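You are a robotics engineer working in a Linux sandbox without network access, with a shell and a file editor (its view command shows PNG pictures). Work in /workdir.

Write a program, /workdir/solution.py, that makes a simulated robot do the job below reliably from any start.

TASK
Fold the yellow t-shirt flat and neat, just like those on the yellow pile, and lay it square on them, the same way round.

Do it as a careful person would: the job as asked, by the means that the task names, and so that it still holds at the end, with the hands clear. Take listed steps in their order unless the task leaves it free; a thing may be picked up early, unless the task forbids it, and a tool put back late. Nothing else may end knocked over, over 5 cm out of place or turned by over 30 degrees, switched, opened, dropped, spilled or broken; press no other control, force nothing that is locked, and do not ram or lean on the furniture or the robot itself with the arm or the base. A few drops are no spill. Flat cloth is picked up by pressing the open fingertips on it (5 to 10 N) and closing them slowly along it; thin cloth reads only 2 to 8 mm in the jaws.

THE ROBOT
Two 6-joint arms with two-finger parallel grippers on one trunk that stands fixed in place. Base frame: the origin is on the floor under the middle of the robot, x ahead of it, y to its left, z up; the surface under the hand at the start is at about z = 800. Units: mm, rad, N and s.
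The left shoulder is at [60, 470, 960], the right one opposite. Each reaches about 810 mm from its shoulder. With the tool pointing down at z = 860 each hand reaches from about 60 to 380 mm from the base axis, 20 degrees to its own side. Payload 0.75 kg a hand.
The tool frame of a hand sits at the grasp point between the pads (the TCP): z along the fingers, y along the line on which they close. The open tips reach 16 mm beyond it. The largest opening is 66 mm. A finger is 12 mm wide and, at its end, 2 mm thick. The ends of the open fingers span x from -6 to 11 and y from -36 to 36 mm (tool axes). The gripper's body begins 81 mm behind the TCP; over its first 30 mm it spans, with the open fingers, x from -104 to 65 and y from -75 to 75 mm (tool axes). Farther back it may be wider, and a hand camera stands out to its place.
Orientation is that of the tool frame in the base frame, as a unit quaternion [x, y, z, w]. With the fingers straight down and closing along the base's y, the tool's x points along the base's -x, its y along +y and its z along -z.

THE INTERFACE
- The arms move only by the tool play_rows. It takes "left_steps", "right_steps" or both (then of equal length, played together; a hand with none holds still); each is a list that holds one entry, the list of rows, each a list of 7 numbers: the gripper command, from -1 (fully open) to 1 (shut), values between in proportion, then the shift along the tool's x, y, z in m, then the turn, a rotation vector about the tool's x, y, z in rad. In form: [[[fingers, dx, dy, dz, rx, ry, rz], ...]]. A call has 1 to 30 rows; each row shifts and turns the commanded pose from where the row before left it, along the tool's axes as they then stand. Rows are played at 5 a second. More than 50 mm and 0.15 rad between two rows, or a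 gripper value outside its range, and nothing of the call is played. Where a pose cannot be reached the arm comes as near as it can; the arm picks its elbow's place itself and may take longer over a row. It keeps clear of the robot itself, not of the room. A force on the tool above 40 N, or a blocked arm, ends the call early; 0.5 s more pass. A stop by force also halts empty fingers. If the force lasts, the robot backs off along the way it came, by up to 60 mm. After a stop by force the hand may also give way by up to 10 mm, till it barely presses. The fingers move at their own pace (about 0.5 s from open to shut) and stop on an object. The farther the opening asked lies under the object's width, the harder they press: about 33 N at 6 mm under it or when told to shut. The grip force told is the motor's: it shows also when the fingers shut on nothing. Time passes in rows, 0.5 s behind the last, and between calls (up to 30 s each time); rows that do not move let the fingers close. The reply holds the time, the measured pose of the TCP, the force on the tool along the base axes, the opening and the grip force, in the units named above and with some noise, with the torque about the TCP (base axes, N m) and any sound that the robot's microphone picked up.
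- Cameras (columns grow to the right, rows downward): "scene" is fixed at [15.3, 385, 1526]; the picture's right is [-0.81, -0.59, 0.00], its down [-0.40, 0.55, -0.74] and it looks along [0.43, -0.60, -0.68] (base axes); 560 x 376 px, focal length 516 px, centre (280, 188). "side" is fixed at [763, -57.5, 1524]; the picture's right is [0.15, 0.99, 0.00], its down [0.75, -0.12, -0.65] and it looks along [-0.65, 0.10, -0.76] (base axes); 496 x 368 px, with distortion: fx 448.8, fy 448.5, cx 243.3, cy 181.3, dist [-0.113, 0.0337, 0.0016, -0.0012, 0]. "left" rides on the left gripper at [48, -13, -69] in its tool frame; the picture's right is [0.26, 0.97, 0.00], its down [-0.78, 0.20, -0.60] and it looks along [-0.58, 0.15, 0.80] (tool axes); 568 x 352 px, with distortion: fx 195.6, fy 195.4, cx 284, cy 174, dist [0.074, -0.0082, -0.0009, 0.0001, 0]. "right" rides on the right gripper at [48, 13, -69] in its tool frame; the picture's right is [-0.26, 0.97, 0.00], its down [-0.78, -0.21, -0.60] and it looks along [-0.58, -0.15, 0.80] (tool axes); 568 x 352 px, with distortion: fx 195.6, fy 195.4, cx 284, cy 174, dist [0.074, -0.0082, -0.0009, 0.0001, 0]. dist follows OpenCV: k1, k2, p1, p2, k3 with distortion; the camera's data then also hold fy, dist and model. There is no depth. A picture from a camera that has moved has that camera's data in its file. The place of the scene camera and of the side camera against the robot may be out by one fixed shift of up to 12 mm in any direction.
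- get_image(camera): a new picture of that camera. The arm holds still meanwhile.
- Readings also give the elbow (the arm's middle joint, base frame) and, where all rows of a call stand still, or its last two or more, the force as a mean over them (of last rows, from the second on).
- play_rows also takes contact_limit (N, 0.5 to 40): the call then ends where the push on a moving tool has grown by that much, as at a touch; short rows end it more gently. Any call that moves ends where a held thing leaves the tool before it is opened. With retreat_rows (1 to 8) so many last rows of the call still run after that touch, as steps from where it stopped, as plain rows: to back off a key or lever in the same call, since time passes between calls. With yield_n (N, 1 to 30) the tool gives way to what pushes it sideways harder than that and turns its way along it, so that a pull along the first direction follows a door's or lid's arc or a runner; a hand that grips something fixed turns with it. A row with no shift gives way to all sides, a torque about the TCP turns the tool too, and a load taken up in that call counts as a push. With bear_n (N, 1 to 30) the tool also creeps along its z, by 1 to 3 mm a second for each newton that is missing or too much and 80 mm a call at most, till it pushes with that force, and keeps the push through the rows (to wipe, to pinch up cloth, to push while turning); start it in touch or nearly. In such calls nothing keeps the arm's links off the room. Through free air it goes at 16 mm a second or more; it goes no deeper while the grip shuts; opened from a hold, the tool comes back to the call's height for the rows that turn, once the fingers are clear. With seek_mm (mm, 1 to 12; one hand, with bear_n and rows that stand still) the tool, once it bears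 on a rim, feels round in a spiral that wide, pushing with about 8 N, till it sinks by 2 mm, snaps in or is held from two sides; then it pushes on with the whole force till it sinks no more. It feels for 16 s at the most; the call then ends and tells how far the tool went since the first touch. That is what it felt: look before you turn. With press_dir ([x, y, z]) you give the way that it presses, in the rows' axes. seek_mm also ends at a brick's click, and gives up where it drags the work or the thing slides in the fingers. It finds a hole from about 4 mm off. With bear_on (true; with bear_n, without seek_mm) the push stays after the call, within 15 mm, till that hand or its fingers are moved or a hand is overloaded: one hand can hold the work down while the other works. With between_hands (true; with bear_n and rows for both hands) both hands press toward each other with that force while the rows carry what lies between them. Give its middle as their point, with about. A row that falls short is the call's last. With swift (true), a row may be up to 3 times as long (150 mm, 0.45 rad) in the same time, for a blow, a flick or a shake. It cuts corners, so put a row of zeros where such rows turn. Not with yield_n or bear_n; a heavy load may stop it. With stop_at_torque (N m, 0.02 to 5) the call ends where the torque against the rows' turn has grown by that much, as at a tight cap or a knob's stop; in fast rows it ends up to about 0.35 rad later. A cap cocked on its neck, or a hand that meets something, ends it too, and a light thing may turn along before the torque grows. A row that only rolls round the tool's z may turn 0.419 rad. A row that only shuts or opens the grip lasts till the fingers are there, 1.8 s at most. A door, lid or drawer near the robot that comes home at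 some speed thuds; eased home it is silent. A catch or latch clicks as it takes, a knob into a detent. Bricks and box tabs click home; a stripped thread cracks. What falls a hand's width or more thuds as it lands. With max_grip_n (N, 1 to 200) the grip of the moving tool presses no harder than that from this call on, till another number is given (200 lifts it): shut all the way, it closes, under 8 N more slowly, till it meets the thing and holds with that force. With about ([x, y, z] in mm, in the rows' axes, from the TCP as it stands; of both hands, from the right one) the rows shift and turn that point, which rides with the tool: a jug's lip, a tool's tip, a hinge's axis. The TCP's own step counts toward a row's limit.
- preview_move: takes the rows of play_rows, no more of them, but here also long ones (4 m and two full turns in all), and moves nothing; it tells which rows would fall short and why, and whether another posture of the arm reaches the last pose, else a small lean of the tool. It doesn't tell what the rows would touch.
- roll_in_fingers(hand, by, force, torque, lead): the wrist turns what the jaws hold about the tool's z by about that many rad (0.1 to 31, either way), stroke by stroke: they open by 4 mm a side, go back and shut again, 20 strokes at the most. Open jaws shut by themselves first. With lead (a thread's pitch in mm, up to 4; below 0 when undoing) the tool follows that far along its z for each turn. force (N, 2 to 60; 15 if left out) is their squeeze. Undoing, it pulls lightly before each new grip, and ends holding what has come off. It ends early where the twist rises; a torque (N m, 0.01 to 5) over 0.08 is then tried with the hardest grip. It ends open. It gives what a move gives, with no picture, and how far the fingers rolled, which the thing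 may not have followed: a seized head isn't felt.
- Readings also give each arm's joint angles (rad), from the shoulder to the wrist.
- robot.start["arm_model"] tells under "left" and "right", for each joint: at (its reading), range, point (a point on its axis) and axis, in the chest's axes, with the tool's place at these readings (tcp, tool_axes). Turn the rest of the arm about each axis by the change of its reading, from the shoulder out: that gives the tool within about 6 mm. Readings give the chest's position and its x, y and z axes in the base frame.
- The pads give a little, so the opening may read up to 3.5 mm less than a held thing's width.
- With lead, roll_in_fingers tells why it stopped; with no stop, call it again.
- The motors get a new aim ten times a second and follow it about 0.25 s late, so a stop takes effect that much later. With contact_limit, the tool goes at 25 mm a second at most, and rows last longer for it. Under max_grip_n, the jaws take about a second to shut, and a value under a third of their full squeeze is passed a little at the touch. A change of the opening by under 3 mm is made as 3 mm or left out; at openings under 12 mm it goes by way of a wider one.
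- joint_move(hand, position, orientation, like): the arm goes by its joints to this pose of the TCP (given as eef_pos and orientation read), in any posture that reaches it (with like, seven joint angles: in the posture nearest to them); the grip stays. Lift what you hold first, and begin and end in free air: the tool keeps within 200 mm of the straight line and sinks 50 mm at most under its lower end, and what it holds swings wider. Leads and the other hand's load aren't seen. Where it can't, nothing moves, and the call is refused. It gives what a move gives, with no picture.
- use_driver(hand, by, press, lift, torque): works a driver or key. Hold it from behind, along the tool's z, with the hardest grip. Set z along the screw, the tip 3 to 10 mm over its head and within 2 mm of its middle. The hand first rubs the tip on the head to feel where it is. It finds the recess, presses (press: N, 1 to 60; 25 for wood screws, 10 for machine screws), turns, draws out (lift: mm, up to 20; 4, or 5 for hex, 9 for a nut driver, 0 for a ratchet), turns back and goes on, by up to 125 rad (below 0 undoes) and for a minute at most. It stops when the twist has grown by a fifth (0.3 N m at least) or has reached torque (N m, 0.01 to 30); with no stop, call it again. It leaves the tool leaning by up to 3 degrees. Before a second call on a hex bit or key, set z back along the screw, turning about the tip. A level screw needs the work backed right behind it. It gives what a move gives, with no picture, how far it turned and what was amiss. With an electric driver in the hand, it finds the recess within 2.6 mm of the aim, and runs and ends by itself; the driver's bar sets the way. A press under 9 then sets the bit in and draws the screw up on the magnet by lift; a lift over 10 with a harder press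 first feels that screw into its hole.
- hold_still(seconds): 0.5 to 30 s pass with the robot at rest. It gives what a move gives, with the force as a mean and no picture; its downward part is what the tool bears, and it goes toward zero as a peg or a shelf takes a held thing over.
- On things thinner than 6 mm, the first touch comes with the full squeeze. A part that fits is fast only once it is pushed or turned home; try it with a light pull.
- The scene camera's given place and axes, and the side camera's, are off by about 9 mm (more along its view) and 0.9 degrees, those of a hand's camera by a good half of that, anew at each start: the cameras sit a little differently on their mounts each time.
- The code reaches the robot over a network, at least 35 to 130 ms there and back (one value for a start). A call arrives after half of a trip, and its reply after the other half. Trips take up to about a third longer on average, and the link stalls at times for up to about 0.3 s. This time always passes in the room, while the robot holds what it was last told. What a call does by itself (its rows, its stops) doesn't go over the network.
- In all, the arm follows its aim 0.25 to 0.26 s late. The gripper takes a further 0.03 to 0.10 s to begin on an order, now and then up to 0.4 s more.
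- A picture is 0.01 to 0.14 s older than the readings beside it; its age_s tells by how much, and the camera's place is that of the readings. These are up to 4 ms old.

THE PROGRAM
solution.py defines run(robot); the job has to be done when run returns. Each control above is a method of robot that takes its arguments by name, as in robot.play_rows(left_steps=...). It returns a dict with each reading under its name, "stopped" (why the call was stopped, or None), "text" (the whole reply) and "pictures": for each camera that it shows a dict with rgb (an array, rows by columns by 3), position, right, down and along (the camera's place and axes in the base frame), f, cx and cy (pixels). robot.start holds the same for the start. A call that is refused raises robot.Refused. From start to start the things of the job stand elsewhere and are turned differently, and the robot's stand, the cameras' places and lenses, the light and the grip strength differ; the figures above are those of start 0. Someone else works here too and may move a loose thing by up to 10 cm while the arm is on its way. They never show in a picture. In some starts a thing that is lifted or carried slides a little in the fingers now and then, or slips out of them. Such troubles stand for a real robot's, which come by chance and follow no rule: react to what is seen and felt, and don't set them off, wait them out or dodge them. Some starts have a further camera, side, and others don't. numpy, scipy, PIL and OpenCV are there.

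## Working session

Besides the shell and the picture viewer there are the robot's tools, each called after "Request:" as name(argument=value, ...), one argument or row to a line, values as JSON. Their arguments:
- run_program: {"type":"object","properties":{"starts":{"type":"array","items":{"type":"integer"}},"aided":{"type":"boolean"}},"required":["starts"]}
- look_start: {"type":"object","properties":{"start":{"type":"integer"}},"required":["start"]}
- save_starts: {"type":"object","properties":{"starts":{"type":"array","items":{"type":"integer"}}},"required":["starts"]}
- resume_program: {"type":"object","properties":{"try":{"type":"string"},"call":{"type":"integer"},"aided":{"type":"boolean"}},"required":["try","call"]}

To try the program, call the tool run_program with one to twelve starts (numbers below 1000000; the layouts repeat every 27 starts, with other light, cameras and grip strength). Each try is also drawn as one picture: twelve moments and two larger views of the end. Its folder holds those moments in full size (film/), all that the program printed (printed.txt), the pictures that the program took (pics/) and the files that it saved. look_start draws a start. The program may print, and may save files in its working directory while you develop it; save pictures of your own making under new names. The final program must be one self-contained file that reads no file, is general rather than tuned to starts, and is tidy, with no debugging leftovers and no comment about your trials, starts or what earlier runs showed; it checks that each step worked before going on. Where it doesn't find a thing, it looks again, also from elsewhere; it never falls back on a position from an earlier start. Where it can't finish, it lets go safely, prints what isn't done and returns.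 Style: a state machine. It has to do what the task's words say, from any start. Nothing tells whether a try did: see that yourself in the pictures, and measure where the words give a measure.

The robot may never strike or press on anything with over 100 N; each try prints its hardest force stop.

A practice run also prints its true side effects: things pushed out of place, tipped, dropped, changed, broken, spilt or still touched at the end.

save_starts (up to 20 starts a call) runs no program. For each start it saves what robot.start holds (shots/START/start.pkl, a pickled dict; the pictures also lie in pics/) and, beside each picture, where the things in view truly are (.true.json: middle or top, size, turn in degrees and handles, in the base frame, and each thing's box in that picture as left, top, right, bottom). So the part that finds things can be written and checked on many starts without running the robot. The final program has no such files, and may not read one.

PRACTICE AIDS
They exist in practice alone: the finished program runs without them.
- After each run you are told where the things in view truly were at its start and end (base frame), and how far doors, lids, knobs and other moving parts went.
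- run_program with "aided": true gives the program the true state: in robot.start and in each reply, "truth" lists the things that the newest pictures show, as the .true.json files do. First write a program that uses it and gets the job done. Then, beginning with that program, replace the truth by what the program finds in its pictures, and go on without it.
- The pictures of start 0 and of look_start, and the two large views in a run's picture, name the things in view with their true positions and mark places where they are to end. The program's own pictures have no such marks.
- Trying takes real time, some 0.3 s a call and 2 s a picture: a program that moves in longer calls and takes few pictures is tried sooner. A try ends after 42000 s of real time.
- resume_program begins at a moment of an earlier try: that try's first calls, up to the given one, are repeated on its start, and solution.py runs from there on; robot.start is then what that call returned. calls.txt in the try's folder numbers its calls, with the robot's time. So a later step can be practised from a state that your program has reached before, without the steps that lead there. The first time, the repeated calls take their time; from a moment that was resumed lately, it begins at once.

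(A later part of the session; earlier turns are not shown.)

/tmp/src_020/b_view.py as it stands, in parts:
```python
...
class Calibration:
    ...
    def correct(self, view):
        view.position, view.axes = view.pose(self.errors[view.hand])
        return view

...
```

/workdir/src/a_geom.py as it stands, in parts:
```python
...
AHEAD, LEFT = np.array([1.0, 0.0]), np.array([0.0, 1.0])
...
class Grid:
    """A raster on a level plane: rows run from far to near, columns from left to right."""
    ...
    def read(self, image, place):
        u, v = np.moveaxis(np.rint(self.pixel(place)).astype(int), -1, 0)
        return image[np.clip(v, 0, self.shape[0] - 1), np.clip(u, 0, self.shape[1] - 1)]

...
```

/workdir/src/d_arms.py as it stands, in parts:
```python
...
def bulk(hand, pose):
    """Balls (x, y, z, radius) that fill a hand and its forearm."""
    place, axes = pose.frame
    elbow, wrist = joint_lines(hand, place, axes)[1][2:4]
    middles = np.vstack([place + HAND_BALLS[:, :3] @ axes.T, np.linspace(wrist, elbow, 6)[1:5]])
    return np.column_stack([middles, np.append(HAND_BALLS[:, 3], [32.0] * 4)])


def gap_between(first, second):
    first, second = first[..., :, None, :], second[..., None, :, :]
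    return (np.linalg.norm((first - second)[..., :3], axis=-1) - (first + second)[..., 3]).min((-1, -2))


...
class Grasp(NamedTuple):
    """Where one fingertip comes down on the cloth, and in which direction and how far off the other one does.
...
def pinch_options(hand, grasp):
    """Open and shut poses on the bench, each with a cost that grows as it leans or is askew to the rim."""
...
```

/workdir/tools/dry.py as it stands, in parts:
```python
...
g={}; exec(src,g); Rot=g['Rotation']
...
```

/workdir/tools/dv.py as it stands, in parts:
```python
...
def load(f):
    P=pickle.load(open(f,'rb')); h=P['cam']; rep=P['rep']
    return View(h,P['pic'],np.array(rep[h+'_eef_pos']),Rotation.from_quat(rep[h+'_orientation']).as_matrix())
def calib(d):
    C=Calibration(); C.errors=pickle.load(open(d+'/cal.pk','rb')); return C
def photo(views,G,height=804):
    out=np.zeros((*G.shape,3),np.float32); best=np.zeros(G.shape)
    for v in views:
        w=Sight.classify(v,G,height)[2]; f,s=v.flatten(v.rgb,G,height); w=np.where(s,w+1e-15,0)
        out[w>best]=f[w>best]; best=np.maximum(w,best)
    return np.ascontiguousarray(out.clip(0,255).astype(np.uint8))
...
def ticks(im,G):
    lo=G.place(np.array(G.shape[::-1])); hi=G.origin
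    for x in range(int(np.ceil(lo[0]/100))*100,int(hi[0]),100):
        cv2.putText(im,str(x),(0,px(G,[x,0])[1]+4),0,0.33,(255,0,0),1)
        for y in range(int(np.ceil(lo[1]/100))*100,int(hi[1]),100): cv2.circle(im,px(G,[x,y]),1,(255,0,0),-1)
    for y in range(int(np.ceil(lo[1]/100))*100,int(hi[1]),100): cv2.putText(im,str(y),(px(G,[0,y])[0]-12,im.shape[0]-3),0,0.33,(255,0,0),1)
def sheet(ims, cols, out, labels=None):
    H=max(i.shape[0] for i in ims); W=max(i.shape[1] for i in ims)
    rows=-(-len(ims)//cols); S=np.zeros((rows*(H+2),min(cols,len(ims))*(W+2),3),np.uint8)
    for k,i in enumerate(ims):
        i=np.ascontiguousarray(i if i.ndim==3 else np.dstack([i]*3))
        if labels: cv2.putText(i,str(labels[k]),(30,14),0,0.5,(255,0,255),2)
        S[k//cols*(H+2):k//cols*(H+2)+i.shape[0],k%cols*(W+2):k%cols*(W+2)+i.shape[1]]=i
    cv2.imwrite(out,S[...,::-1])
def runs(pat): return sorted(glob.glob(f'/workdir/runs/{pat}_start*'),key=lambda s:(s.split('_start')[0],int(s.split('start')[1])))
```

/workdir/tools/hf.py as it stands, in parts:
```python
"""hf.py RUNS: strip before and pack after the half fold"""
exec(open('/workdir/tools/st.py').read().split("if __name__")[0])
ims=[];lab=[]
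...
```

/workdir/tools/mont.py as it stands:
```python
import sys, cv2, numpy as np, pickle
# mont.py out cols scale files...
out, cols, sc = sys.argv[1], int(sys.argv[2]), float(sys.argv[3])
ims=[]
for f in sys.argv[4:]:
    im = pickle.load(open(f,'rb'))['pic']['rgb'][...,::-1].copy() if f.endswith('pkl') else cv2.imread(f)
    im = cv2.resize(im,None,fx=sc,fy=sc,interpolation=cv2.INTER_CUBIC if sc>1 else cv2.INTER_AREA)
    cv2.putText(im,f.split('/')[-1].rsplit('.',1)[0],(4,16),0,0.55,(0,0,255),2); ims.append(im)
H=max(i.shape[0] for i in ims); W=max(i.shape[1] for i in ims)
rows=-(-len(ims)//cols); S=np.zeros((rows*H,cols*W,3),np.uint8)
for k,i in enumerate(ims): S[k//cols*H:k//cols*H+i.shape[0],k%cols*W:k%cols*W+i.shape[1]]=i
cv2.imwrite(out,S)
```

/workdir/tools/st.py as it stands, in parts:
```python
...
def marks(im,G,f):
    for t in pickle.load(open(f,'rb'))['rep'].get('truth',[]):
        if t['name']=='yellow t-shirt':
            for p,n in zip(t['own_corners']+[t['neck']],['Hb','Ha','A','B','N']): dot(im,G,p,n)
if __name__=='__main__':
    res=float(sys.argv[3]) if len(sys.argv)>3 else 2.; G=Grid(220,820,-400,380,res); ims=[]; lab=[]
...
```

View /workdir/view/a.png

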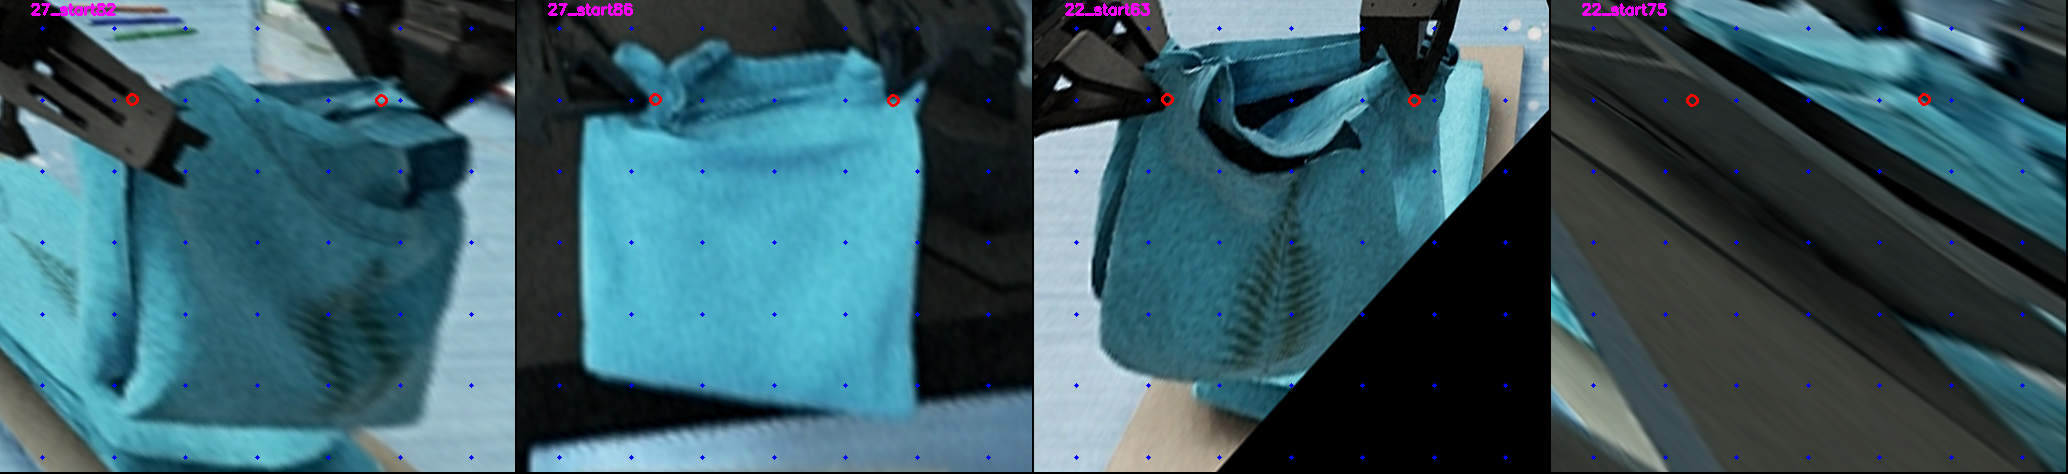

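```bash
cd /workdir && export OMP_NUM_THREADS=1; python3 tools/mont.py view/a.png 3 1.25 runs/027_start{86,89,101,91}/k*fold_half*; for s in 86 101; do awk '/^== fold_half/{f=1} /^== fetch/{exit} f' runs/027_start$s/log.txt | cut -c1-200; done; grep -A3 "^== check_pack\|^== stack" runs/027_start82/log.txt | grep wall
```

```text
== fold_half call 109 t 141.9
   truth [[394, 154, 813], [473, 152, 809], [382, -231, 807], [468, -206, 819]] neck [445.0, -308.0, 802.0] top 825.0 corners [[335, 162, 806], [334, -295, 804], [539, -305, 807], [536, 156, 805]]
   board truth [527.0, -568.0, 804.0] 10.0 top [527.0, -561.0, 840.0] -79.0 seen (array([ 522., -576.]), 9)
  #110 rows=7 t=144.4 dt=2.5 wall=3082
      l [522, 151, 847, 0, 0, -6] err=[0.8 0.1 6.3] F=[ 0.9 -0.8  1.6] open=44.6
      r [353, 156, 852, 30, 36, 21] err=[ 0.5 -1.7  2.1] F=[-1.3 -6.1  1. ] open=49.8   
  #111 rows=3 t=145.7 dt=1.3 wall=3103
      l [520, 153, 794, 0, 0, -6] err=[ 2.7 -0.6  8.2] F=[ 1.9  0.3 11.2] open=44.8
      r [351, 153, 799, 30, 36, 21] err=[1.6 2.4 7.6] F=[0.7 1.7 1.2] open=49.8   
  #112 rows=10 t=148.3 dt=2.6 wall=3194
      l [520, 137, 792, 0, 0, -12] err=[ 5.5 -1.1 11. ] F=[ 3.   0.8 12.7] open=4.0
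      r [359, 133, 790, 30, 36, 21] err=[-1.7  9.7 13.4] F=[2.4 8.5 9.2] open=4.8   
  #113 rows=11 t=151.1 dt=2.8 wall=3299
      l [522, 235, 1115, 0, 7, -16] err=[ 0.2  1.7 -1.3] F=[-5.4  2.4 -5.3] open=4.0
      r [356, 235, 1115, 0, 53, 62] err=[-0.3  0.2  3. ] F=[-0.7 -6.  -0.3] open=4.4   
  #115 rows=11 t=153.9 dt=2.8 wall=3410
      l [522, 105, 925, -2, 0, -12] err=[ 0.2 -0.2  3.4] F=[-6.3  5.  -1.2] open=4.0
      r [356, 105, 925, -20, 36, 21] err=[-1.5  2.8  4.8] F=[ 1.4  6.6 -0.5] open=4.2   
   collar -4.754459429001372 expected -22.754459429001372 side 527.0 ahead -10.0
  #119 rows=5 t=155.8 dt=1.9 wall=3481
      l [512, 60, 848, -3, 0, -12] err=[-0.2  0.7  4.4] F=[-6.6  4.7 -1.4] open=4.0
      r [346, 60, 848, -33, 36, 21] err=[-0.7  3.8  4.9] F=[ 1.2  4.3 -1.4] open=4.2   
  #121 rows=5 t=157.5 dt=1.7 wall=3543
      l [512, 30, 936, -3, 6, -18] err=[1.6 0.7 5.6] F=[ 0.   1.2 -1.9] open=29.8
      r [346, 30, 936, -33, 36, 21] err=[-2.3 -0.4  4. ] F=[-0.4  0.4 -2. ] open=30.4   
== check_pack call 121 t 157.5
   truth [[343, 26, 813], [474, 16, 817], [371, 96, 805], [458, 118, 816]] neck [430.0, 14.0, 802.0] top 848.0 corners [[319, 26, 830], [523, 13, 807], [530, 234, 817], [329, 251, 819]]
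   board truth [527.0, -568.0, 804.0] 10.0 top [527.0, -561.0, 840.0] -79.0 seen (array([ 522., -576.]), 9)
  #122 rows=6 t=159.3 dt=1.8 wall=3553
      l [262, 135, 1165, 0, 2, -3] err=[-0.5  1.4  2.2] F=[-0.3  0.8 -2.9] open=66.0
      r [262, -135, 1165, 0, 2, 3] err=[-1.8 -0.7  4.8] F=[-3.3 -4.3 -4.4] open=66.0   
  #125 rows=8 t=161.7 dt=2.4 wall=3562
      l [382, 200, 1115, -90, 4, -3] err=[-0.1  1.   2.8] F=[ 1.3 -0.5  2.8] open=66.0
      r [382, -200, 1115, 90, 4, 3] err=[-0.5 -0.4  5.5] F=[-0.2  1.   2.4] open=66.0   
   square [421.2 124.6] [ -2.4 252.2 225.2  90.7]
== fold_half call 98 t 126.0
   truth [[377, 148, 811], [484, 127, 810], [387, -244, 809], [460, -218, 823]] neck [437.0, -323.0, 802.0] top 825.0 corners [[336, 151, 812], [327, -307, 806], [541, -320, 805], [552, 133, 806]]
   board truth [476.0, -521.0, 804.0] 7.0 top [476.0, -514.0, 840.0] -82.0 seen (array([ 480., -514.]), 7)
  #99 rows=7 t=128.7 dt=2.7 wall=2515
      l [526, 145, 847, 1, 0, -6] err=[ 1.7 -1.   4.9] F=[ 1.2 -0.8  1. ] open=45.0
      r [345, 154, 851, 31, 31, 18] err=[-0.1  0.8  8.9] F=[1.  1.6 1.2] open=50.0   
  #100 rows=3 t=130.0 dt=1.3 wall=2540
      l [524, 147, 794, 1, 0, -6] err=[ 1.8 -1.4  9.2] F=[-2.3  2.4 16. ] open=45.2
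      r [343, 151, 798, 31, 31, 18] err=[2.5 3.7 9.4] F=[0.  1.1 2.7] open=50.0   
  #101 rows=10 t=132.7 dt=2.7 wall=2666
      l [524, 131, 792, 1, 0, -12] err=[ 5.9 -1.  11.4] F=[ 2.1  0.8 14.1] open=4.8
      r [352, 132, 791, 31, 31, 18] err=[ 0.6  9.4 15.6] F=[ 3.1  8.3 10.6] open=4.0   
  #102 rows=11 t=135.5 dt=2.8 wall=2789
      l [526, 239, 1115, 0, 7, -16] err=[0.5 1.5 0.3] F=[-6.5  2.5 -4.5] open=4.5
      r [348, 239, 1115, 0, 49, 63] err=[-2.  -1.4  4.1] F=[-1.3 -6.2 -0.2] open=3.8   
  #104 rows=11 t=138.4 dt=2.9 wall=2905
      l [526, 109, 925, -3, 0, -12] err=[-0.4  0.9 -0.5] F=[-5.1  4.7 -0.8] open=4.2
      r [348, 109, 925, -21, 31, 18] err=[-0.2 -0.1  4.8] F=[2.9 6.5 0.5] open=3.8   
   collar -3.3151459279066557 expected -19.315145927906656 side 550.9069093220733 ahead 4.1742903574888715
  #108 rows=5 t=140.3 dt=1.9 wall=2988
      l [530, 62, 848, -4, 2, -13] err=[ 1.8 -0.6  1.7] F=[-6.6  5.3 -0.2] open=4.2
      r [352, 62, 848, -34, 31, 18] err=[-0.  -0.2  4.8] F=[ 1.8  5.6 -2. ] open=3.8   
  #110 rows=5 t=142.0 dt=1.7 wall=3048
      l [530, 32, 936, -4, 9, -20] err=[0.2 0.1 2.4] F=[ 0.9 -0.2 -1.6] open=30.2
      r [352, 32, 936, -34, 31, 18] err=[-2.9 -3.4  4.1] F=[-0.4 -0.1 -1.2] open=29.8   
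== check_pack call 110 t 142.0
   truth [[348, 11, 806], [487, 7, 811], [397, 85, 807], [471, 113, 817]] neck [445.0, 3.0, 802.0] top 848.0 corners [[336, 233, 810], [329, 6, 813], [548, 7, 806], [546, 217, 809]]
   board truth [476.0, -521.0, 804.0] 7.0 top [476.0, -514.0, 840.0] -82.0 seen (array([ 480., -514.]), 7)
  #111 rows=6 t=143.8 dt=1.8 wall=3069
      l [258, 135, 1165, 0, 2, -3] err=[-1.3  0.1 -2.8] F=[ 0.2 -0.1 -2.6] open=66.0
      r [258, -135, 1165, 0, 2, 3] err=[-1.6 -0.7 -1.6] F=[-0.8 -0.4 -2.4] open=65.5   
  #114 rows=8 t=146.3 dt=2.5 wall=3080
      l [378, 200, 1115, -90, 4, -3] err=[0.3 2.2 2.3] F=[ 0.  -0.5  2.3] open=66.0
      r [378, -200, 1115, 90, 4, 3] err=[-1.9 -0.8  1.4] F=[-1.2 -0.2  0.3] open=65.5   
   square [433. 125.] [  0.  246.  238.   89.6]
  #161 rows=6 t=218.6 dt=1.8 wall=4832
  #199 rows=7 t=282.2 dt=2.2 wall=5126
```

View /workdir/view/a.png

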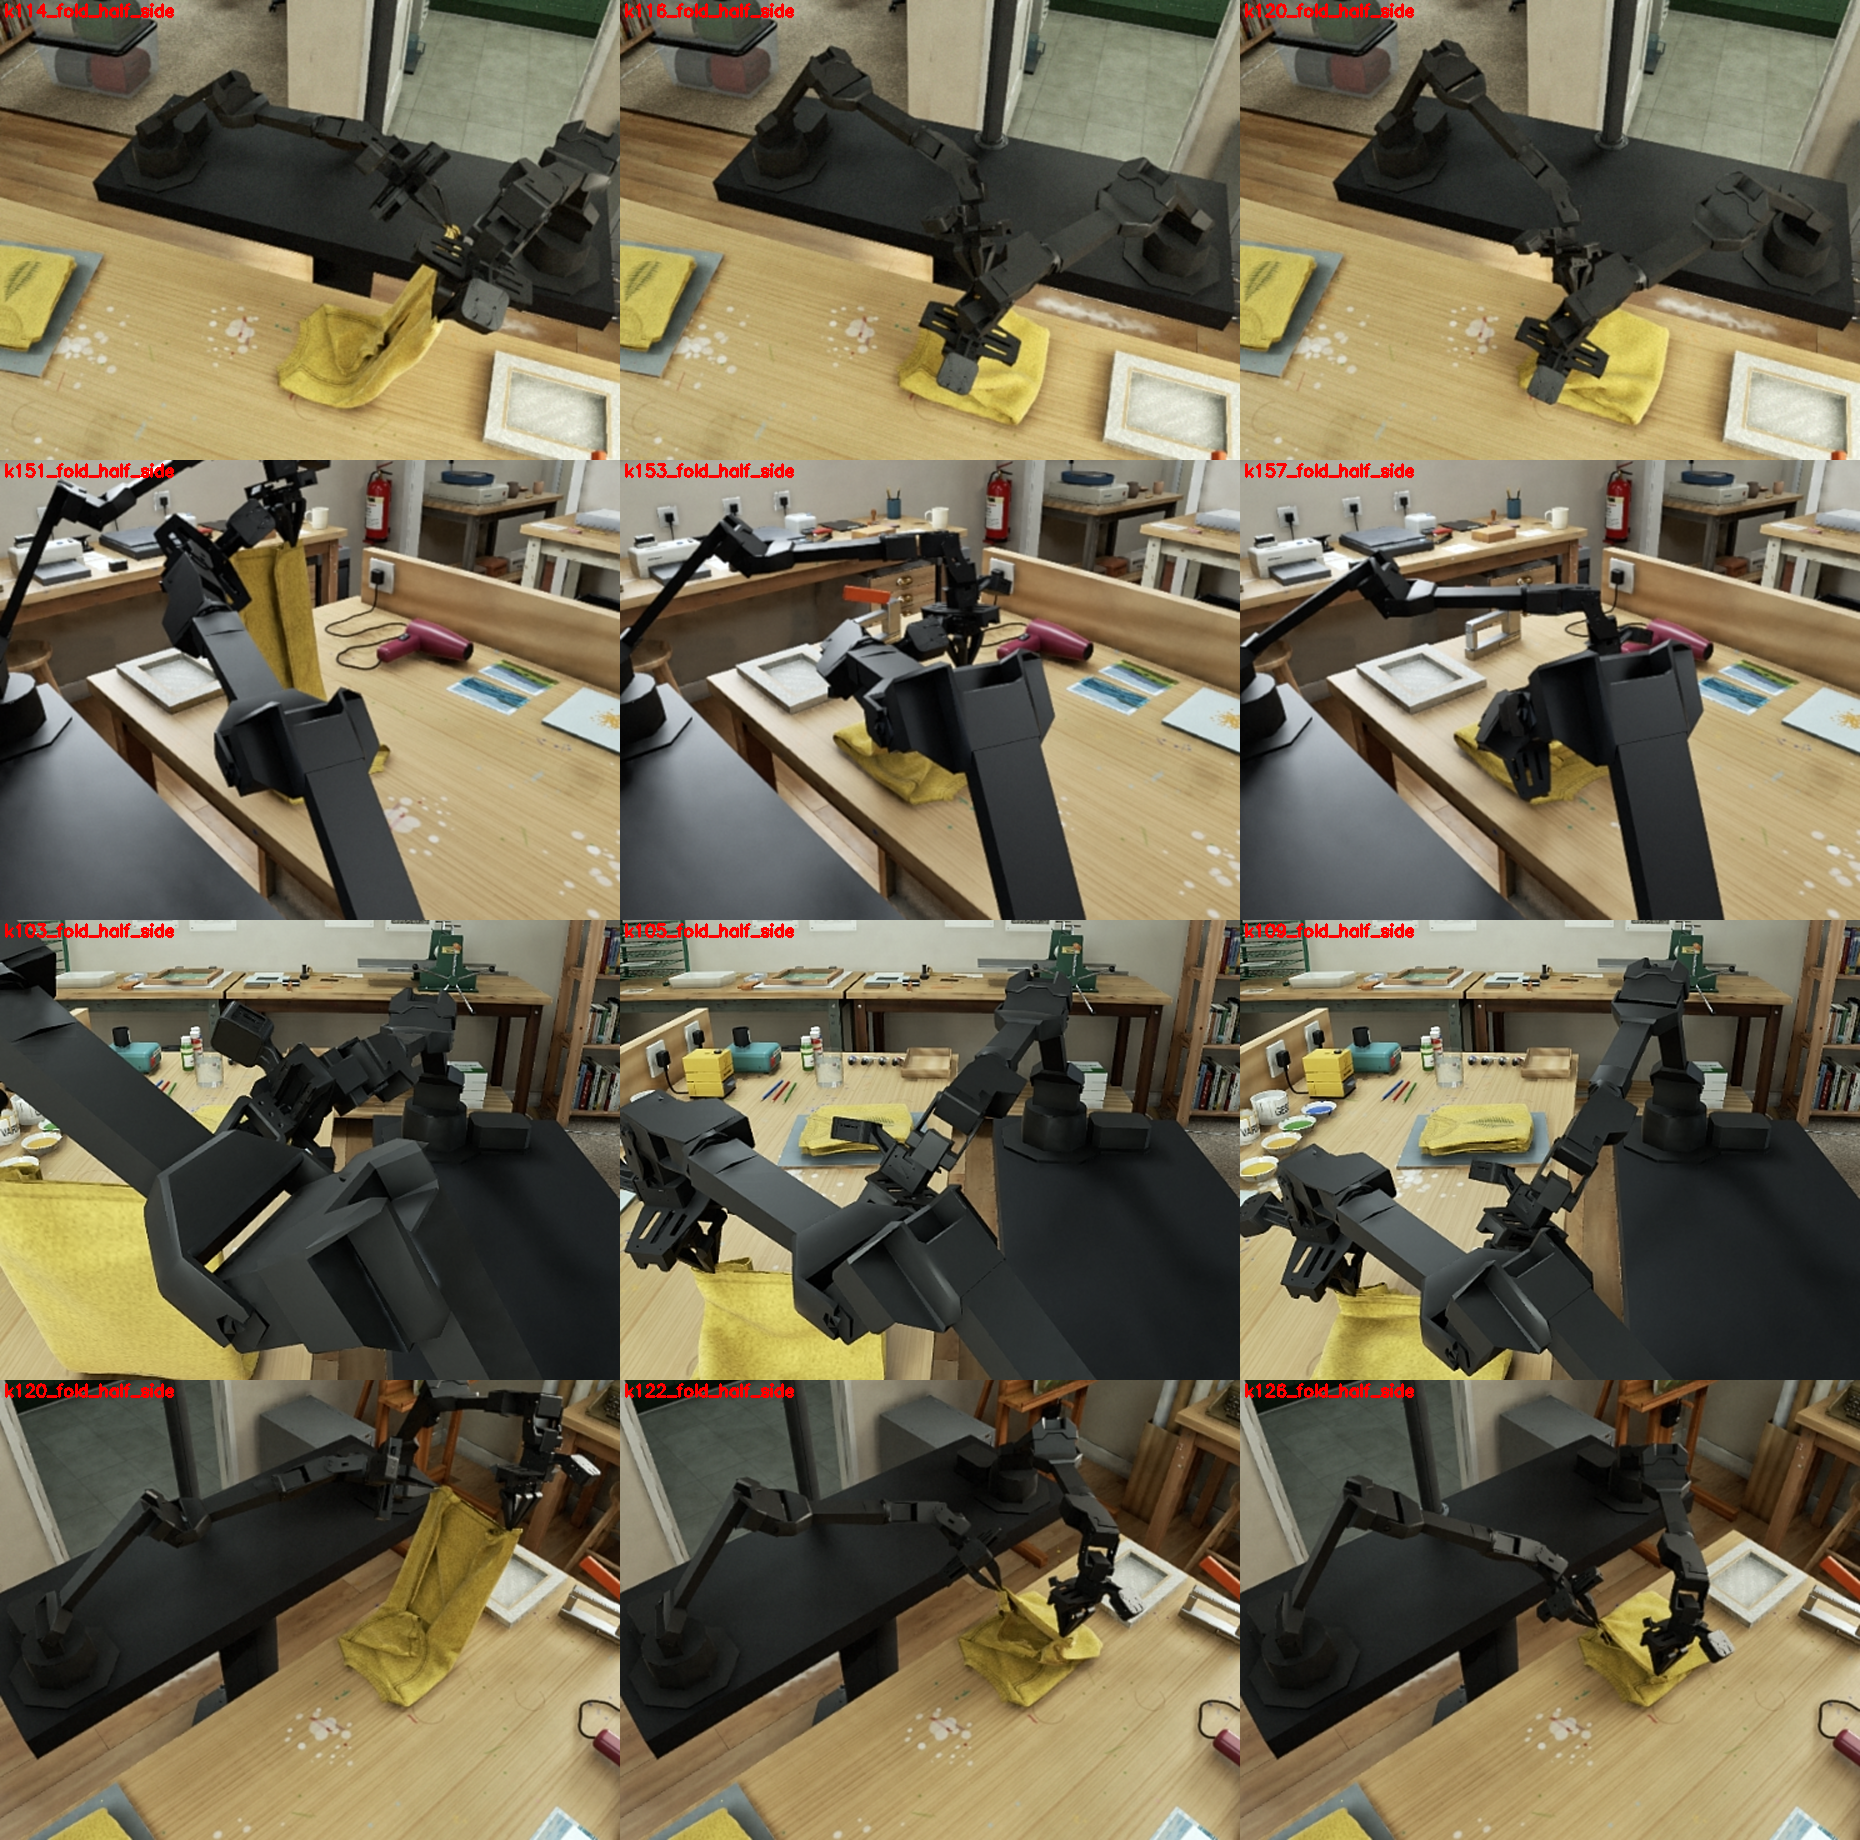

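```bash
cd /workdir && cat src/a_geom.py | sed -n 1,127p; cat tools/dry.py; cat dev/d3.py
```

```text
"""Fold the yellow t-shirt and lay it on the yellow pile.

Lengths are in mm, angles in degrees unless a name says otherwise; all places are in the base frame.
"""
from typing import NamedTuple

import cv2
import numpy as np
from scipy.spatial import cKDTree
from scipy.spatial.transform import Rotation

TABLE = 800.0
HANDS = ('left', 'right')
OTHER = {'left': 'right', 'right': 'left'}
SIDE = {'left': 1.0, 'right': -1.0}
SHOULDER = {'left': np.array([60.0, 470.0, 960.0]), 'right': np.array([60.0, -470.0, 960.0])}
UPPER_ARM, FOREARM, HAND, CRANK = 305.9, 300.0, 200.0, 0.196
JOINT_LOW = np.array([-3.0, -1.81, 0.42, -2.87, -1.8, -2.87])
JOINT_HIGH = np.array([3.0, 1.2, 3.05, 2.87, 2.17, 2.87])
UP = np.array([0.0, 0.0, 1.0])
AHEAD, LEFT = np.array([1.0, 0.0]), np.array([0.0, 1.0])


# ---------------------------------------------------------------- geometry

def unit(v):
    return np.asarray(v, float) / max(np.linalg.norm(v), 1e-9)


def heading(v):
    return float(np.degrees(np.arctan2(v[1], v[0])))


def direction(angle):
    return np.array([np.cos(np.radians(angle)), np.sin(np.radians(angle))])


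def left_of(v):
    return np.array([-v[1], v[0]])


def wrap(angle, period=360.0):
    return (angle + period / 2) % period - period / 2


def turn(vector):
    return Rotation.from_rotvec(np.radians(vector)).as_matrix()


def tool_axes(yaw, lean=0.0, toward=0.0):
    """Fingers down and closing along y, turned by yaw, then leaning their tips toward a heading."""
    x, y = direction(toward)
    return turn([y * lean, -x * lean, 0.0]) @ turn(UP * yaw) @ np.diag([-1.0, 1.0, -1.0])


def joint_angles(hand, place, axes):
    """Waist, shoulder, elbow, roll, pitch and turn (rad) for a tool pose; None if it is too far."""
    wrist = place - HAND * axes[:, 2] - SHOULDER[hand]
    waist, out = np.arctan2(wrist[1], wrist[0]), np.hypot(wrist[0], wrist[1])
    cosine = (wrist @ wrist - UPPER_ARM ** 2 - FOREARM ** 2) / (2 * UPPER_ARM * FOREARM)
    if abs(cosine) > 1:
        return None
    elbow = np.arccos(cosine)
    shoulder = np.arctan2(out, wrist[2]) - np.arctan2(FOREARM * np.sin(elbow), UPPER_ARM + FOREARM * cosine)
    m = Rotation.from_euler('ZY', [waist, shoulder + elbow]).as_matrix().T @ axes
    roll, pitch, spin = np.arctan2(m[1, 2], m[0, 2]), np.arccos(np.clip(m[2, 2], -1, 1)), np.arctan2(m[2, 1], -m[2, 0])
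    if abs(roll) > np.pi / 2 + 0.6:
        roll, pitch, spin = roll - np.sign(roll) * np.pi, -pitch, spin - np.sign(spin) * np.pi
    return np.array([waist, shoulder - CRANK, elbow + CRANK, roll, pitch, spin])


def joint_margin(hand, place, axes):
    q = joint_angles(hand, place, axes)
    return -1.0 if q is None else float(np.minimum(q - JOINT_LOW, JOINT_HIGH - q).min())


def joint_lines(hand, place, axes):
    """The direction of each joint's axis and a point on it."""
    q = joint_angles(hand, place, axes)
    if q is None:
        return np.zeros((6, 3)), np.zeros((6, 3))
    out = np.array([np.cos(q[0]), np.sin(q[0]), 0.0])
    across, base = np.cross(UP, out), SHOULDER[hand]
    elbow = base + UPPER_ARM * (out * np.sin(q[1] + CRANK) + UP * np.cos(q[1] + CRANK))
    fore = out * np.sin(q[1] + q[2]) + UP * np.cos(q[1] + q[2])
    wrist = elbow + FOREARM * fore
    pitch = Rotation.from_rotvec(fore * q[3]).apply(across)
    return np.array([UP, across, across, fore, pitch, axes[:, 2]]), np.array([base, base, elbow, wrist, wrist, wrist])


def displaced(lines, offsets, place):
    """Where joint offsets (degrees) carry a point of the hand, and how they turn the hand."""
    rotation = np.eye(3)
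    for step, point in zip(turn(lines[0] * offsets[:, None])[::-1], lines[1][::-1]):
        place, rotation = point + step @ (place - point), step @ rotation
    return place, rotation


class Grid:
    """A raster on a level plane: rows run from far to near, columns from left to right."""

    def __init__(self, near, far, right, left, step):
        self.origin, self.step = np.array([far, left], float), step
        self.shape = (int((far - near) / step), int((left - right) / step))
        self.places = self.place(np.stack(np.indices(self.shape)[::-1], -1))

    def place(self, pixel):
        return self.origin - np.asarray(pixel, float)[..., ::-1] * self.step

    def pixel(self, place):
        return ((self.origin - np.asarray(place, float)[..., :2]) / self.step)[..., ::-1]

    def read(self, image, place):
        u, v = np.moveaxis(np.rint(self.pixel(place)).astype(int), -1, 0)
        return image[np.clip(v, 0, self.shape[0] - 1), np.clip(u, 0, self.shape[1] - 1)]

    def fill(self, polygon):
        image = np.zeros(self.shape, np.uint8)
        return cv2.fillPoly(image, [np.rint(self.pixel(polygon) * 8).astype(np.int32)], 1, shift=3) > 0


def disc(radius):
    return cv2.getStructuringElement(cv2.MORPH_ELLIPSE, (2 * int(radius) + 1,) * 2)


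def morph(mask, operation, radius):
    return cv2.morphologyEx(mask.astype(np.uint8), operation, disc(radius)) > 0
"""dry-run against a kinematic stub that serves stored pictures warped to the asked pose (flat world)"""
import sys, pickle, json, os, numpy as np
src=open('/workdir/solution.py').read()
g={}; exec(src,g); Rot=g['Rotation']
class Stub:
    class Refused(Exception): pass
    def __init__(s):
        s.start=pickle.load(open('/workdir/shots/0/start.pkl','rb')); s.cur=dict(s.start); s.cur['text']=''; s.cur['stopped']=None
    def play_rows(s,**k):
        B={}
        for h in ('left','right'):
            q0=None
            p=np.array(s.cur[h+'_eef_pos'],float); R=Rot.from_quat(s.cur[h+'_orientation']).as_matrix(); rows=k[h+'_steps'][0]; n=len(rows); assert n<=30
            f=3 if k.get('swift') else 1
            for r in rows:
                assert np.linalg.norm(r[1:4])<=0.05*f and np.linalg.norm(r[4:])<=0.15*f and abs(r[0])<=1,r
                p=p+R@np.array(r[1:4])*1000; R=R@Rot.from_rotvec(r[4:]).as_matrix()
                q=g['joint_angles'](h,p,R); m=g['joint_margin'](h,p,R)
                if m<0.02: print('   !! margin',h,p.round(),round(m,2),g['DEV']['state'])
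                elif q0 is not None and np.abs(q-q0).max()>0.7: print('   !! jump',h,p.round(),(q-q0).round(1),g['DEV']['state'])
                q0=q
                sp=[((0,50,-96),33),((0,-50,-96),33),((-85,0,-110),32),((48,0,-69),25),((0,0,-150),40),((0,0,-200),45),((0,0,-30),30)]
                b=[(p+R@np.array(c),rr) for c,rr in sp]; pts=g['joint_lines'](h,p,R)[1]; b+=[(pts[3]+(pts[2]-pts[3])*t,32) for t in (.2,.4,.6,.8)]
                B.setdefault(h,[]).append(b)
                low=min((p+R@np.array(c))[2] for c in ((-104,30,-81),(-104,-30,-81),(65,25,-60),(65,-25,-60),(30,75,-81),(-30,75,-81),(30,-75,-81),(-30,-75,-81)))
                if low<787: print('   !! low body',h,p.round(),round(low),g['DEV']['state'])
            s.cur[h+'_eef_pos']=p; s.cur[h+'_orientation']=Rot.from_matrix(R).as_quat(); s.cur[h+'_opening']=max(4.5,33*(1-rows[-1][0]))
            s.cur[h+'_wrist_force']=[0,-7*g['SIDE'][h],7]
        gap=[min(np.linalg.norm(a-b)-ra-rb for a,ra in L for b,rb in Rr) for L,Rr in zip(B['left'],B['right'])]
        if min(gap)<32: print('   !! close',round(min(gap)),'row',int(np.argmin(gap)),'of',len(gap),g['DEV']['state'])
        s.cur['time_s']=round(s.cur['time_s']+n*.2+.6,1); return dict(s.cur)
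    def get_image(s,camera): return dict(s.cur)
os.makedirs('/tmp/dry',exist_ok=True); os.chdir('/tmp/dry'); os.system('rm -f /tmp/dry/*')
def patch(poly):
    G=g['Grid'](200,950,-800,460,2.); S=g['Sight']([],G); S.seen[:]=True; S.yellow=G.fill(np.array(poly,float)); return S.patches()[0]
_S=g['Sight']; g['Sight']=lambda v,G,h=0: _S([],G)
def job(E):
    J=g['Job'](Stub()); J.edge=E; J.twist=45; J.lays=0; J.peak=150.; J.survey=lambda thorough=False,height=0: ([J.arms.to(s,480).wait().play() for s in [g['mirrored'](E-10,135,1165,0,3)]+[g['mirrored'](E+110,200,1115,-90,5)]*thorough],J.shirt)[1]
    J.shirt_patches=lambda v,h=0:[J.shirt]; J.arms.view=lambda h: None; J.arms.actual=lambda h: J.arms.reached[h]
    return J
exec(open(sys.argv[1] if os.path.isabs(sys.argv[1]) else '/workdir/'+sys.argv[1]).read())
half=np.array([(0,0),(288,0),(287,36),(374,86),(432,0),(461,-78),(469,-100),(485,-118),(474,-137),(468,-174)],float)
def shirt(o,ang,cut=None):
    full=np.vstack([half,(half*[1,-1]-[0,348])[::-1]])
    if cut: full[:,1]=np.maximum(full[:,1],-cut)
    a=g['direction'](ang); return patch(np.array(o)+full@np.array([a,-g['left_of'](a)]))
def step(J,name):
    g['DEV']['state']=name; t=J.arms.reading['time_s']; g['LOG']('==',name); n='?'
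    try: n=getattr(J,name)()
    except g['Trouble'] as e: print('   TROUBLE',name,e); J.arms.forget_queue()
    return f"{name} {J.arms.reading['time_s']-t:.0f} >{n}"
for E,th in ((270,15),(320,-15),(370,0)):
    J=job(E); o=[]; print(E); J.shoulders=lambda near:(near[1],near[0]+100)
    J.board=g['Box'](np.array([500.,-570]),g['direction'](th),310.,270.)
    J.shirt=patch([(E+100,50),(E+300,50),(E+300,-150),(E+230,-150),(E+230,-250),(E+160,-250),(E+160,-150),(E+100,-150)]); o.append(step(J,'pick_up')); o.append(step(J,'trail'))
    J.shirt=patch([(E+100,-100),(E+150,90),(E+200,-100)]); o.append(step(J,'take_tail')); o.append(step(J,'spread'))
    X=E+355-.3*(E-270)
    for hx in (X-340,X-250):
        J.shirt=patch([(hx+10,194),(hx-10,-154),(X-70,-174),(X-50,-260),(X+20,-290),(X+25,290),(X-50,260),(X-70,174)]); o.append(step(J,'assess'))
    o.append(step(J,'cross')); o.append(step(J,'spread'))
    F=min(E+376,712)
    J.shirt=shirt((F-282,188),-90,282); o.append(step(J,'assess')); J.face_up=True; o.append(step(J,'lay_flat'))
    o.append(step(J,'assess')); o.append(step(J,'fold_near'))
    f=max(E+235,540); y=g['farthest_left'](f-186)-76; J.shirt=patch([(f,y),(f,y-475),(f-222,y-475),(f-198,y)]); o.append(step(J,'check_strip')); o.append(step(J,'fold_half'))
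    Y=-470+np.sqrt(765**2-(f-198+22-60)**2)-3
    J.shirt=patch([(f,Y),(f,Y-235),(f-50,Y-255),(f-170,Y-255),(f-222,Y-235),(f-212,Y)]); o.append(step(J,'check_pack'))
    def fb(top=0):
        J.arms.to({'left':g['placed']('left',E+20,440,1100)},480); J.circle('right',J.board.centre,1150.)
        b=J.board; return patch([b.point(u*122,v*107) for u,v in ((1,1),(1,-1),(-1,-1),(-1,1))])
    J.find_pile=fb; J.locate_board=lambda near:J.circle('right',near,1150.,1)
    if '_pb' not in g: g['_pb']=g['push_board']
    def pb(arms,push,edge):
        g['_pb'](arms,push,edge); e=push.board(); J.board=g['Box'](e[:2],g['direction'](e[2]),310.,270.); print('   board',np.round(e))
    g['push_board']=pb
    for n in ('fetch_pile','stack','inspect'): o.append(step(J,n))
    J.beside_pile=lambda: False
    for n in ('clear_pile','put_back'): o.append(step(J,n))
    print(o,J.arms.reading['time_s'])
```

```bash
cd /workdir && for s in 82 84 86 89 91 99 101; do echo "== $s"; grep -E "^   board \[|^== (fetch|stack|put_back|done)" runs/027_start$s/log.txt | cut -c1-150; done
```

```text
== 82
== fetch_pile call 166 t 221.1
   board [ 490. -480.] 6 goal [ 395. -179.    0.] push [180.   0.   0.  45.] [ 445.2 -484.7    6. ]
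   board [ 444.  -482.7] 6 goal [ 395. -179.    0.] push [ 90.   -4.    6.  307.6] [ 390.6 -179.8    2. ]
   board [ 420.  -173.8] 2 goal [ 395. -179.    0.] push [180.    0.    0.   25.1] [ 394.9 -174.4    1.5]
   board [ 392.  -174.4] 2 goal [ 395. -179.    0.] push None None
== stack call 198 t 280.0
== put_back call 226 t 317.4
   board [ 392.  -174.4] 2 goal [ 490. -480.    6.] push [270.   16.    6.  320.6] [ 477.7 -483.4   17.5]
   board [ 478.  -475.4] 18 goal [ 490. -480.    6.] push None None
== done call 238 t 338.0
== 84
== fetch_pile call 199 t 258.3
   board [ 568. -660.] -6 goal [ 418. -221.    0.] push [180.   8.   0.  90.] [ 478.1 -656.9    2. ]
   board [ 476.  -654.9] 2 goal [ 418. -221.    0.] push [ 90.    0.    6.  437.7] [ 418.9 -220.9    1.5]
   board [ 424.  -218.9] 2 goal [ 418. -221.    0.] push None None
== stack call 215 t 292.7
== 86
== fetch_pile call 127 t 161.7
   board [ 524. -576.] 9 goal [ 395. -179.    0.] push [ 90.   8.   6. 350.] [ 410.1 -245.1   17. ]
   board [ 428.  -237.1] 16 goal [ 395. -179.    0.] push [ 90.  -16.    0.   62.3] [ 418.8 -175.4    0.5]
   board [ 412.  -163.4] 4 goal [ 395. -179.    0.] push [270.    0.    0.   14.2] [ 413.1 -177.6    4.5]
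   board [ 414.  -169.6] 4 goal [ 395. -179.    0.] push [180.    0.    6.   20.4] [ 393.9 -173.3    4.5]
   board [ 392.  -173.3] 4 goal [ 395. -179.    0.] push None None
== stack call 151 t 212.4
== 89
== fetch_pile call 164 t 231.8
   board [ 522. -574.] -9 goal [ 395. -175.    0.] push [180.   8.   0.  90.] [ 432.3 -566.2   -1. ]
   board [ 436.  -566.2] -2 goal [ 395. -175.    0.] push [ 90.    4.    6.  393.3] [ 391.5 -175.4    2.5]
   board [ 396.  -175.4] 2 goal [ 395. -175.    0.] push None None
== stack call 180 t 268.8
== 91
== fetch_pile call 133 t 167.7
   board [ 498. -642.] 0 goal [ 395. -193.    0.] push [180.   4.   0.  45.] [ 453.  -643.6    4. ]
   board [ 450.  -643.6] 3 goal [ 395. -193.    0.] push [ 90.   -4.    6.  453.9] [ 394.7 -193.    -1. ]
   board [ 436. -191.] -2 goal [ 395. -193.    0.] push [180.    0.    0.   40.9] [ 395.1 -190.    -1.5]
   board [ 398. -192.] -2 goal [ 395. -193.    0.] push None None
== stack call 154 t 211.5
== fetch_pile call 169 t 228.3
   board [ 398. -192.] -2 goal [ 392. -207.    0.] push [270.    0.    0.   15.2] [ 397.6 -207.1   -1.5]
   board [ 398.  -209.1] -2 goal [ 392. -207.    0.] push None None
== stack call 181 t 248.2
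== 99
== fetch_pile call 165 t 222.8
   board [ 536. -648.] 12 goal [ 389. -209.    0.] push [ 90.   4.   6. 350.] [ 416.3 -319.1   16. ]
   board [ 418.  -315.1] 15 goal [ 389. -209.    0.] push [ 90. -12.   6. 110.] [ 389.5 -208.9    3. ]
   board [ 394.  -200.9] 3 goal [ 389. -209.    0.] push None None
== stack call 181 t 257.8
== 101
== fetch_pile call 116 t 146.3
   board [ 482. -514.] 7 goal [ 395. -173.    0.] push [ 90.  -4.   6. 350.] [ 412.2 -171.     3.5]
   board [ 430. -167.] 3 goal [ 395. -173.    0.] push [180.    0.    0.   35.3] [ 394.8 -168.9    3. ]
   board [ 396.  -168.9] 2 goal [ 395. -173.    0.] push None None
== stack call 132 t 180.5
== fetch_pile call 147 t 197.9
   board [ 396.  -168.9] 2 goal [ 395. -177.    0.] push None None
== stack call 155 t 209.7
== fetch_pile call 170 t 226.4
   board [ 396.  -168.9] 2 goal [ 395. -183.    0.] push [270.    0.    0.   14.1] [ 396.4 -183.     1.5]
   board [ 394. -177.] 2 goal [ 395. -183.    0.] push None None
== stack call 182 t 247.1
```

```bash
cd /workdir && export OMP_NUM_THREADS=1; cat > /tmp/e2.py <<'EOF'
globals().update({k:v for k,v in g.items() if not k.startswith('__')})
def body(p):
    place,axes=p.frame
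    pts=[(x,y,z) for x in(-20,20) for y in(-75,0,75) for z in(-81,-111)]+[(-104,y,z) for y in(-30,30) for z in(-81,-111)]+[(65,y,z) for y in(-35,35) for z in(-55,-90)]
    return place+np.array(pts,float)@axes.T
for near in (330,345,385):
  for inl,inr in ((30,30),):
    print('near',near)
    gl=Grasp(np.array([near+inl,55.]),-LEFT,0,62.,(-40,20),(8.,21.),-7.); gr=Grasp(np.array([near+218-inr,55.]),-LEFT,0,62.,(-20,40),(8.,21.),-7.)
    L,R=pinch_options('left',gl),pinch_options('right',gr); res=[]
    for cl,wl,sl in L:
        for cr,wr,sr in R:
            gap=min(gap_between(bulk('left',a),bulk('right',b)) for a,b in((wl,wr),(sl,sr)))
            if gap>32: res.append((cl+cr,gap,wl,sl,wr,sr))
    res.sort(key=lambda r:r[0])
    for c,gap,wl,sl,wr,sr in res[:8]:
        B=body(sl); o=B[B[:,1]<-35]
        print(round(c),round(gap),np.round(sl[:6]),np.round(sr[:6]),'low',B[:,2].min().round(),'over pile',o[o[:,2].argmin()].round() if len(o) else '')
EOF
python3 tools/dry.py /tmp/e2.py
```

```text
near 330
96 34 [368.  61. 807.   0.  42.  21.] [525.  64. 805.  20.  21.  30.] low 802.0 over pile [299. -39. 836.]
102 38 [369.  61. 806.   0.  36.  21.] [523.  65. 805.  30.  15.  33.] low 810.0 over pile [305. -40. 842.]
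108 34 [370.  57. 807. -20.  47.   5.] [526.  63. 805.  10.  26.  26.] low 802.0 over pile 
108 43 [369.  59. 807. -10.  45.  13.] [525.  64. 805.  20.  21.  30.] low 802.0 over pile [313. -37. 862.]
108 53 [368.  61. 807.   0.  42.  21.] [523.  65. 805.  30.  15.  33.] low 802.0 over pile [299. -39. 836.]
114 36 [370.  57. 806. -20.  41.   7.] [525.  64. 805.  20.  21.  30.] low 810.0 over pile 
114 46 [370.  59. 806. -10.  39.  14.] [523.  65. 805.  30.  15.  33.] low 810.0 over pile [271. -36. 865.]
114 39 [368.  61. 807.   0.  42.  21.] [523.  64. 806.  30.  21.  36.] low 802.0 over pile [299. -39. 836.]
near 345
114 39 [383.  61. 807.   0.  42.  21.] [538.  64. 806.  30.  21.  36.] low 802.0 over pile [314. -39. 836.]
120 33 [385.  59. 806. -10.  39.  14.] [538.  64. 806.  30.  21.  36.] low 810.0 over pile [286. -36. 865.]
120 42 [384.  61. 806.   0.  36.  21.] [536.  65. 806.  40.  14.  39.] low 810.0 over pile [320. -40. 842.]
126 35 [385.  57. 807. -20.  47.   5.] [539.  63. 806.  20.  27.  32.] low 802.0 over pile 
126 34 [385.  59. 805. -10.  33.  15.] [536.  65. 806.  40.  14.  39.] low 819.0 over pile [344. -40. 867.]
126 48 [384.  59. 807. -10.  45.  13.] [538.  64. 806.  30.  21.  36.] low 802.0 over pile [328. -37. 862.]
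126 36 [384.  61. 806.   0.  36.  21.] [536.  65. 807.  40.  19.  43.] low 810.0 over pile [320. -40. 842.]
126 56 [383.  61. 807.   0.  42.  21.] [536.  65. 806.  40.  14.  39.] low 802.0 over pile [314. -39. 836.]
near 385
```

```bash
cd /workdir && export OMP_NUM_THREADS=1; cat > tools/pv.py <<'EOF'
"""pv.py RUN starts state h box: each single view of the last survey as an ortho photo"""
exec(open('/workdir/tools/st.py').read().split("if __name__")[0])
ims=[];lab=[]
for d in runs(sys.argv[1]):
    if sys.argv[2]!='all' and d.split('start')[1].split('_')[0] not in sys.argv[2].split(','): continue
    F=sorted(glob.glob(f'{d}/v*_{sys.argv[3]}_*.pkl'))[:4]
    if not F: continue
    C=calib(d); G=Grid(*eval(sys.argv[5]),1.0)
    for f in [F[i] for i in eval(sys.argv[6])]:
        im=photo([C.correct(load(f))],G,float(sys.argv[4])); ticks(im,G); marks(im,G,F[-1]); ims.append(im); lab.append(d.split('/')[-1].replace('start',''))
sheet(ims,6,'/workdir/view/a.png',lab)
EOF
python3 tools/pv.py 027 all check_pack 812 "(290,620,-60,270)" "(1,3)"
```

```text
(no output)
```

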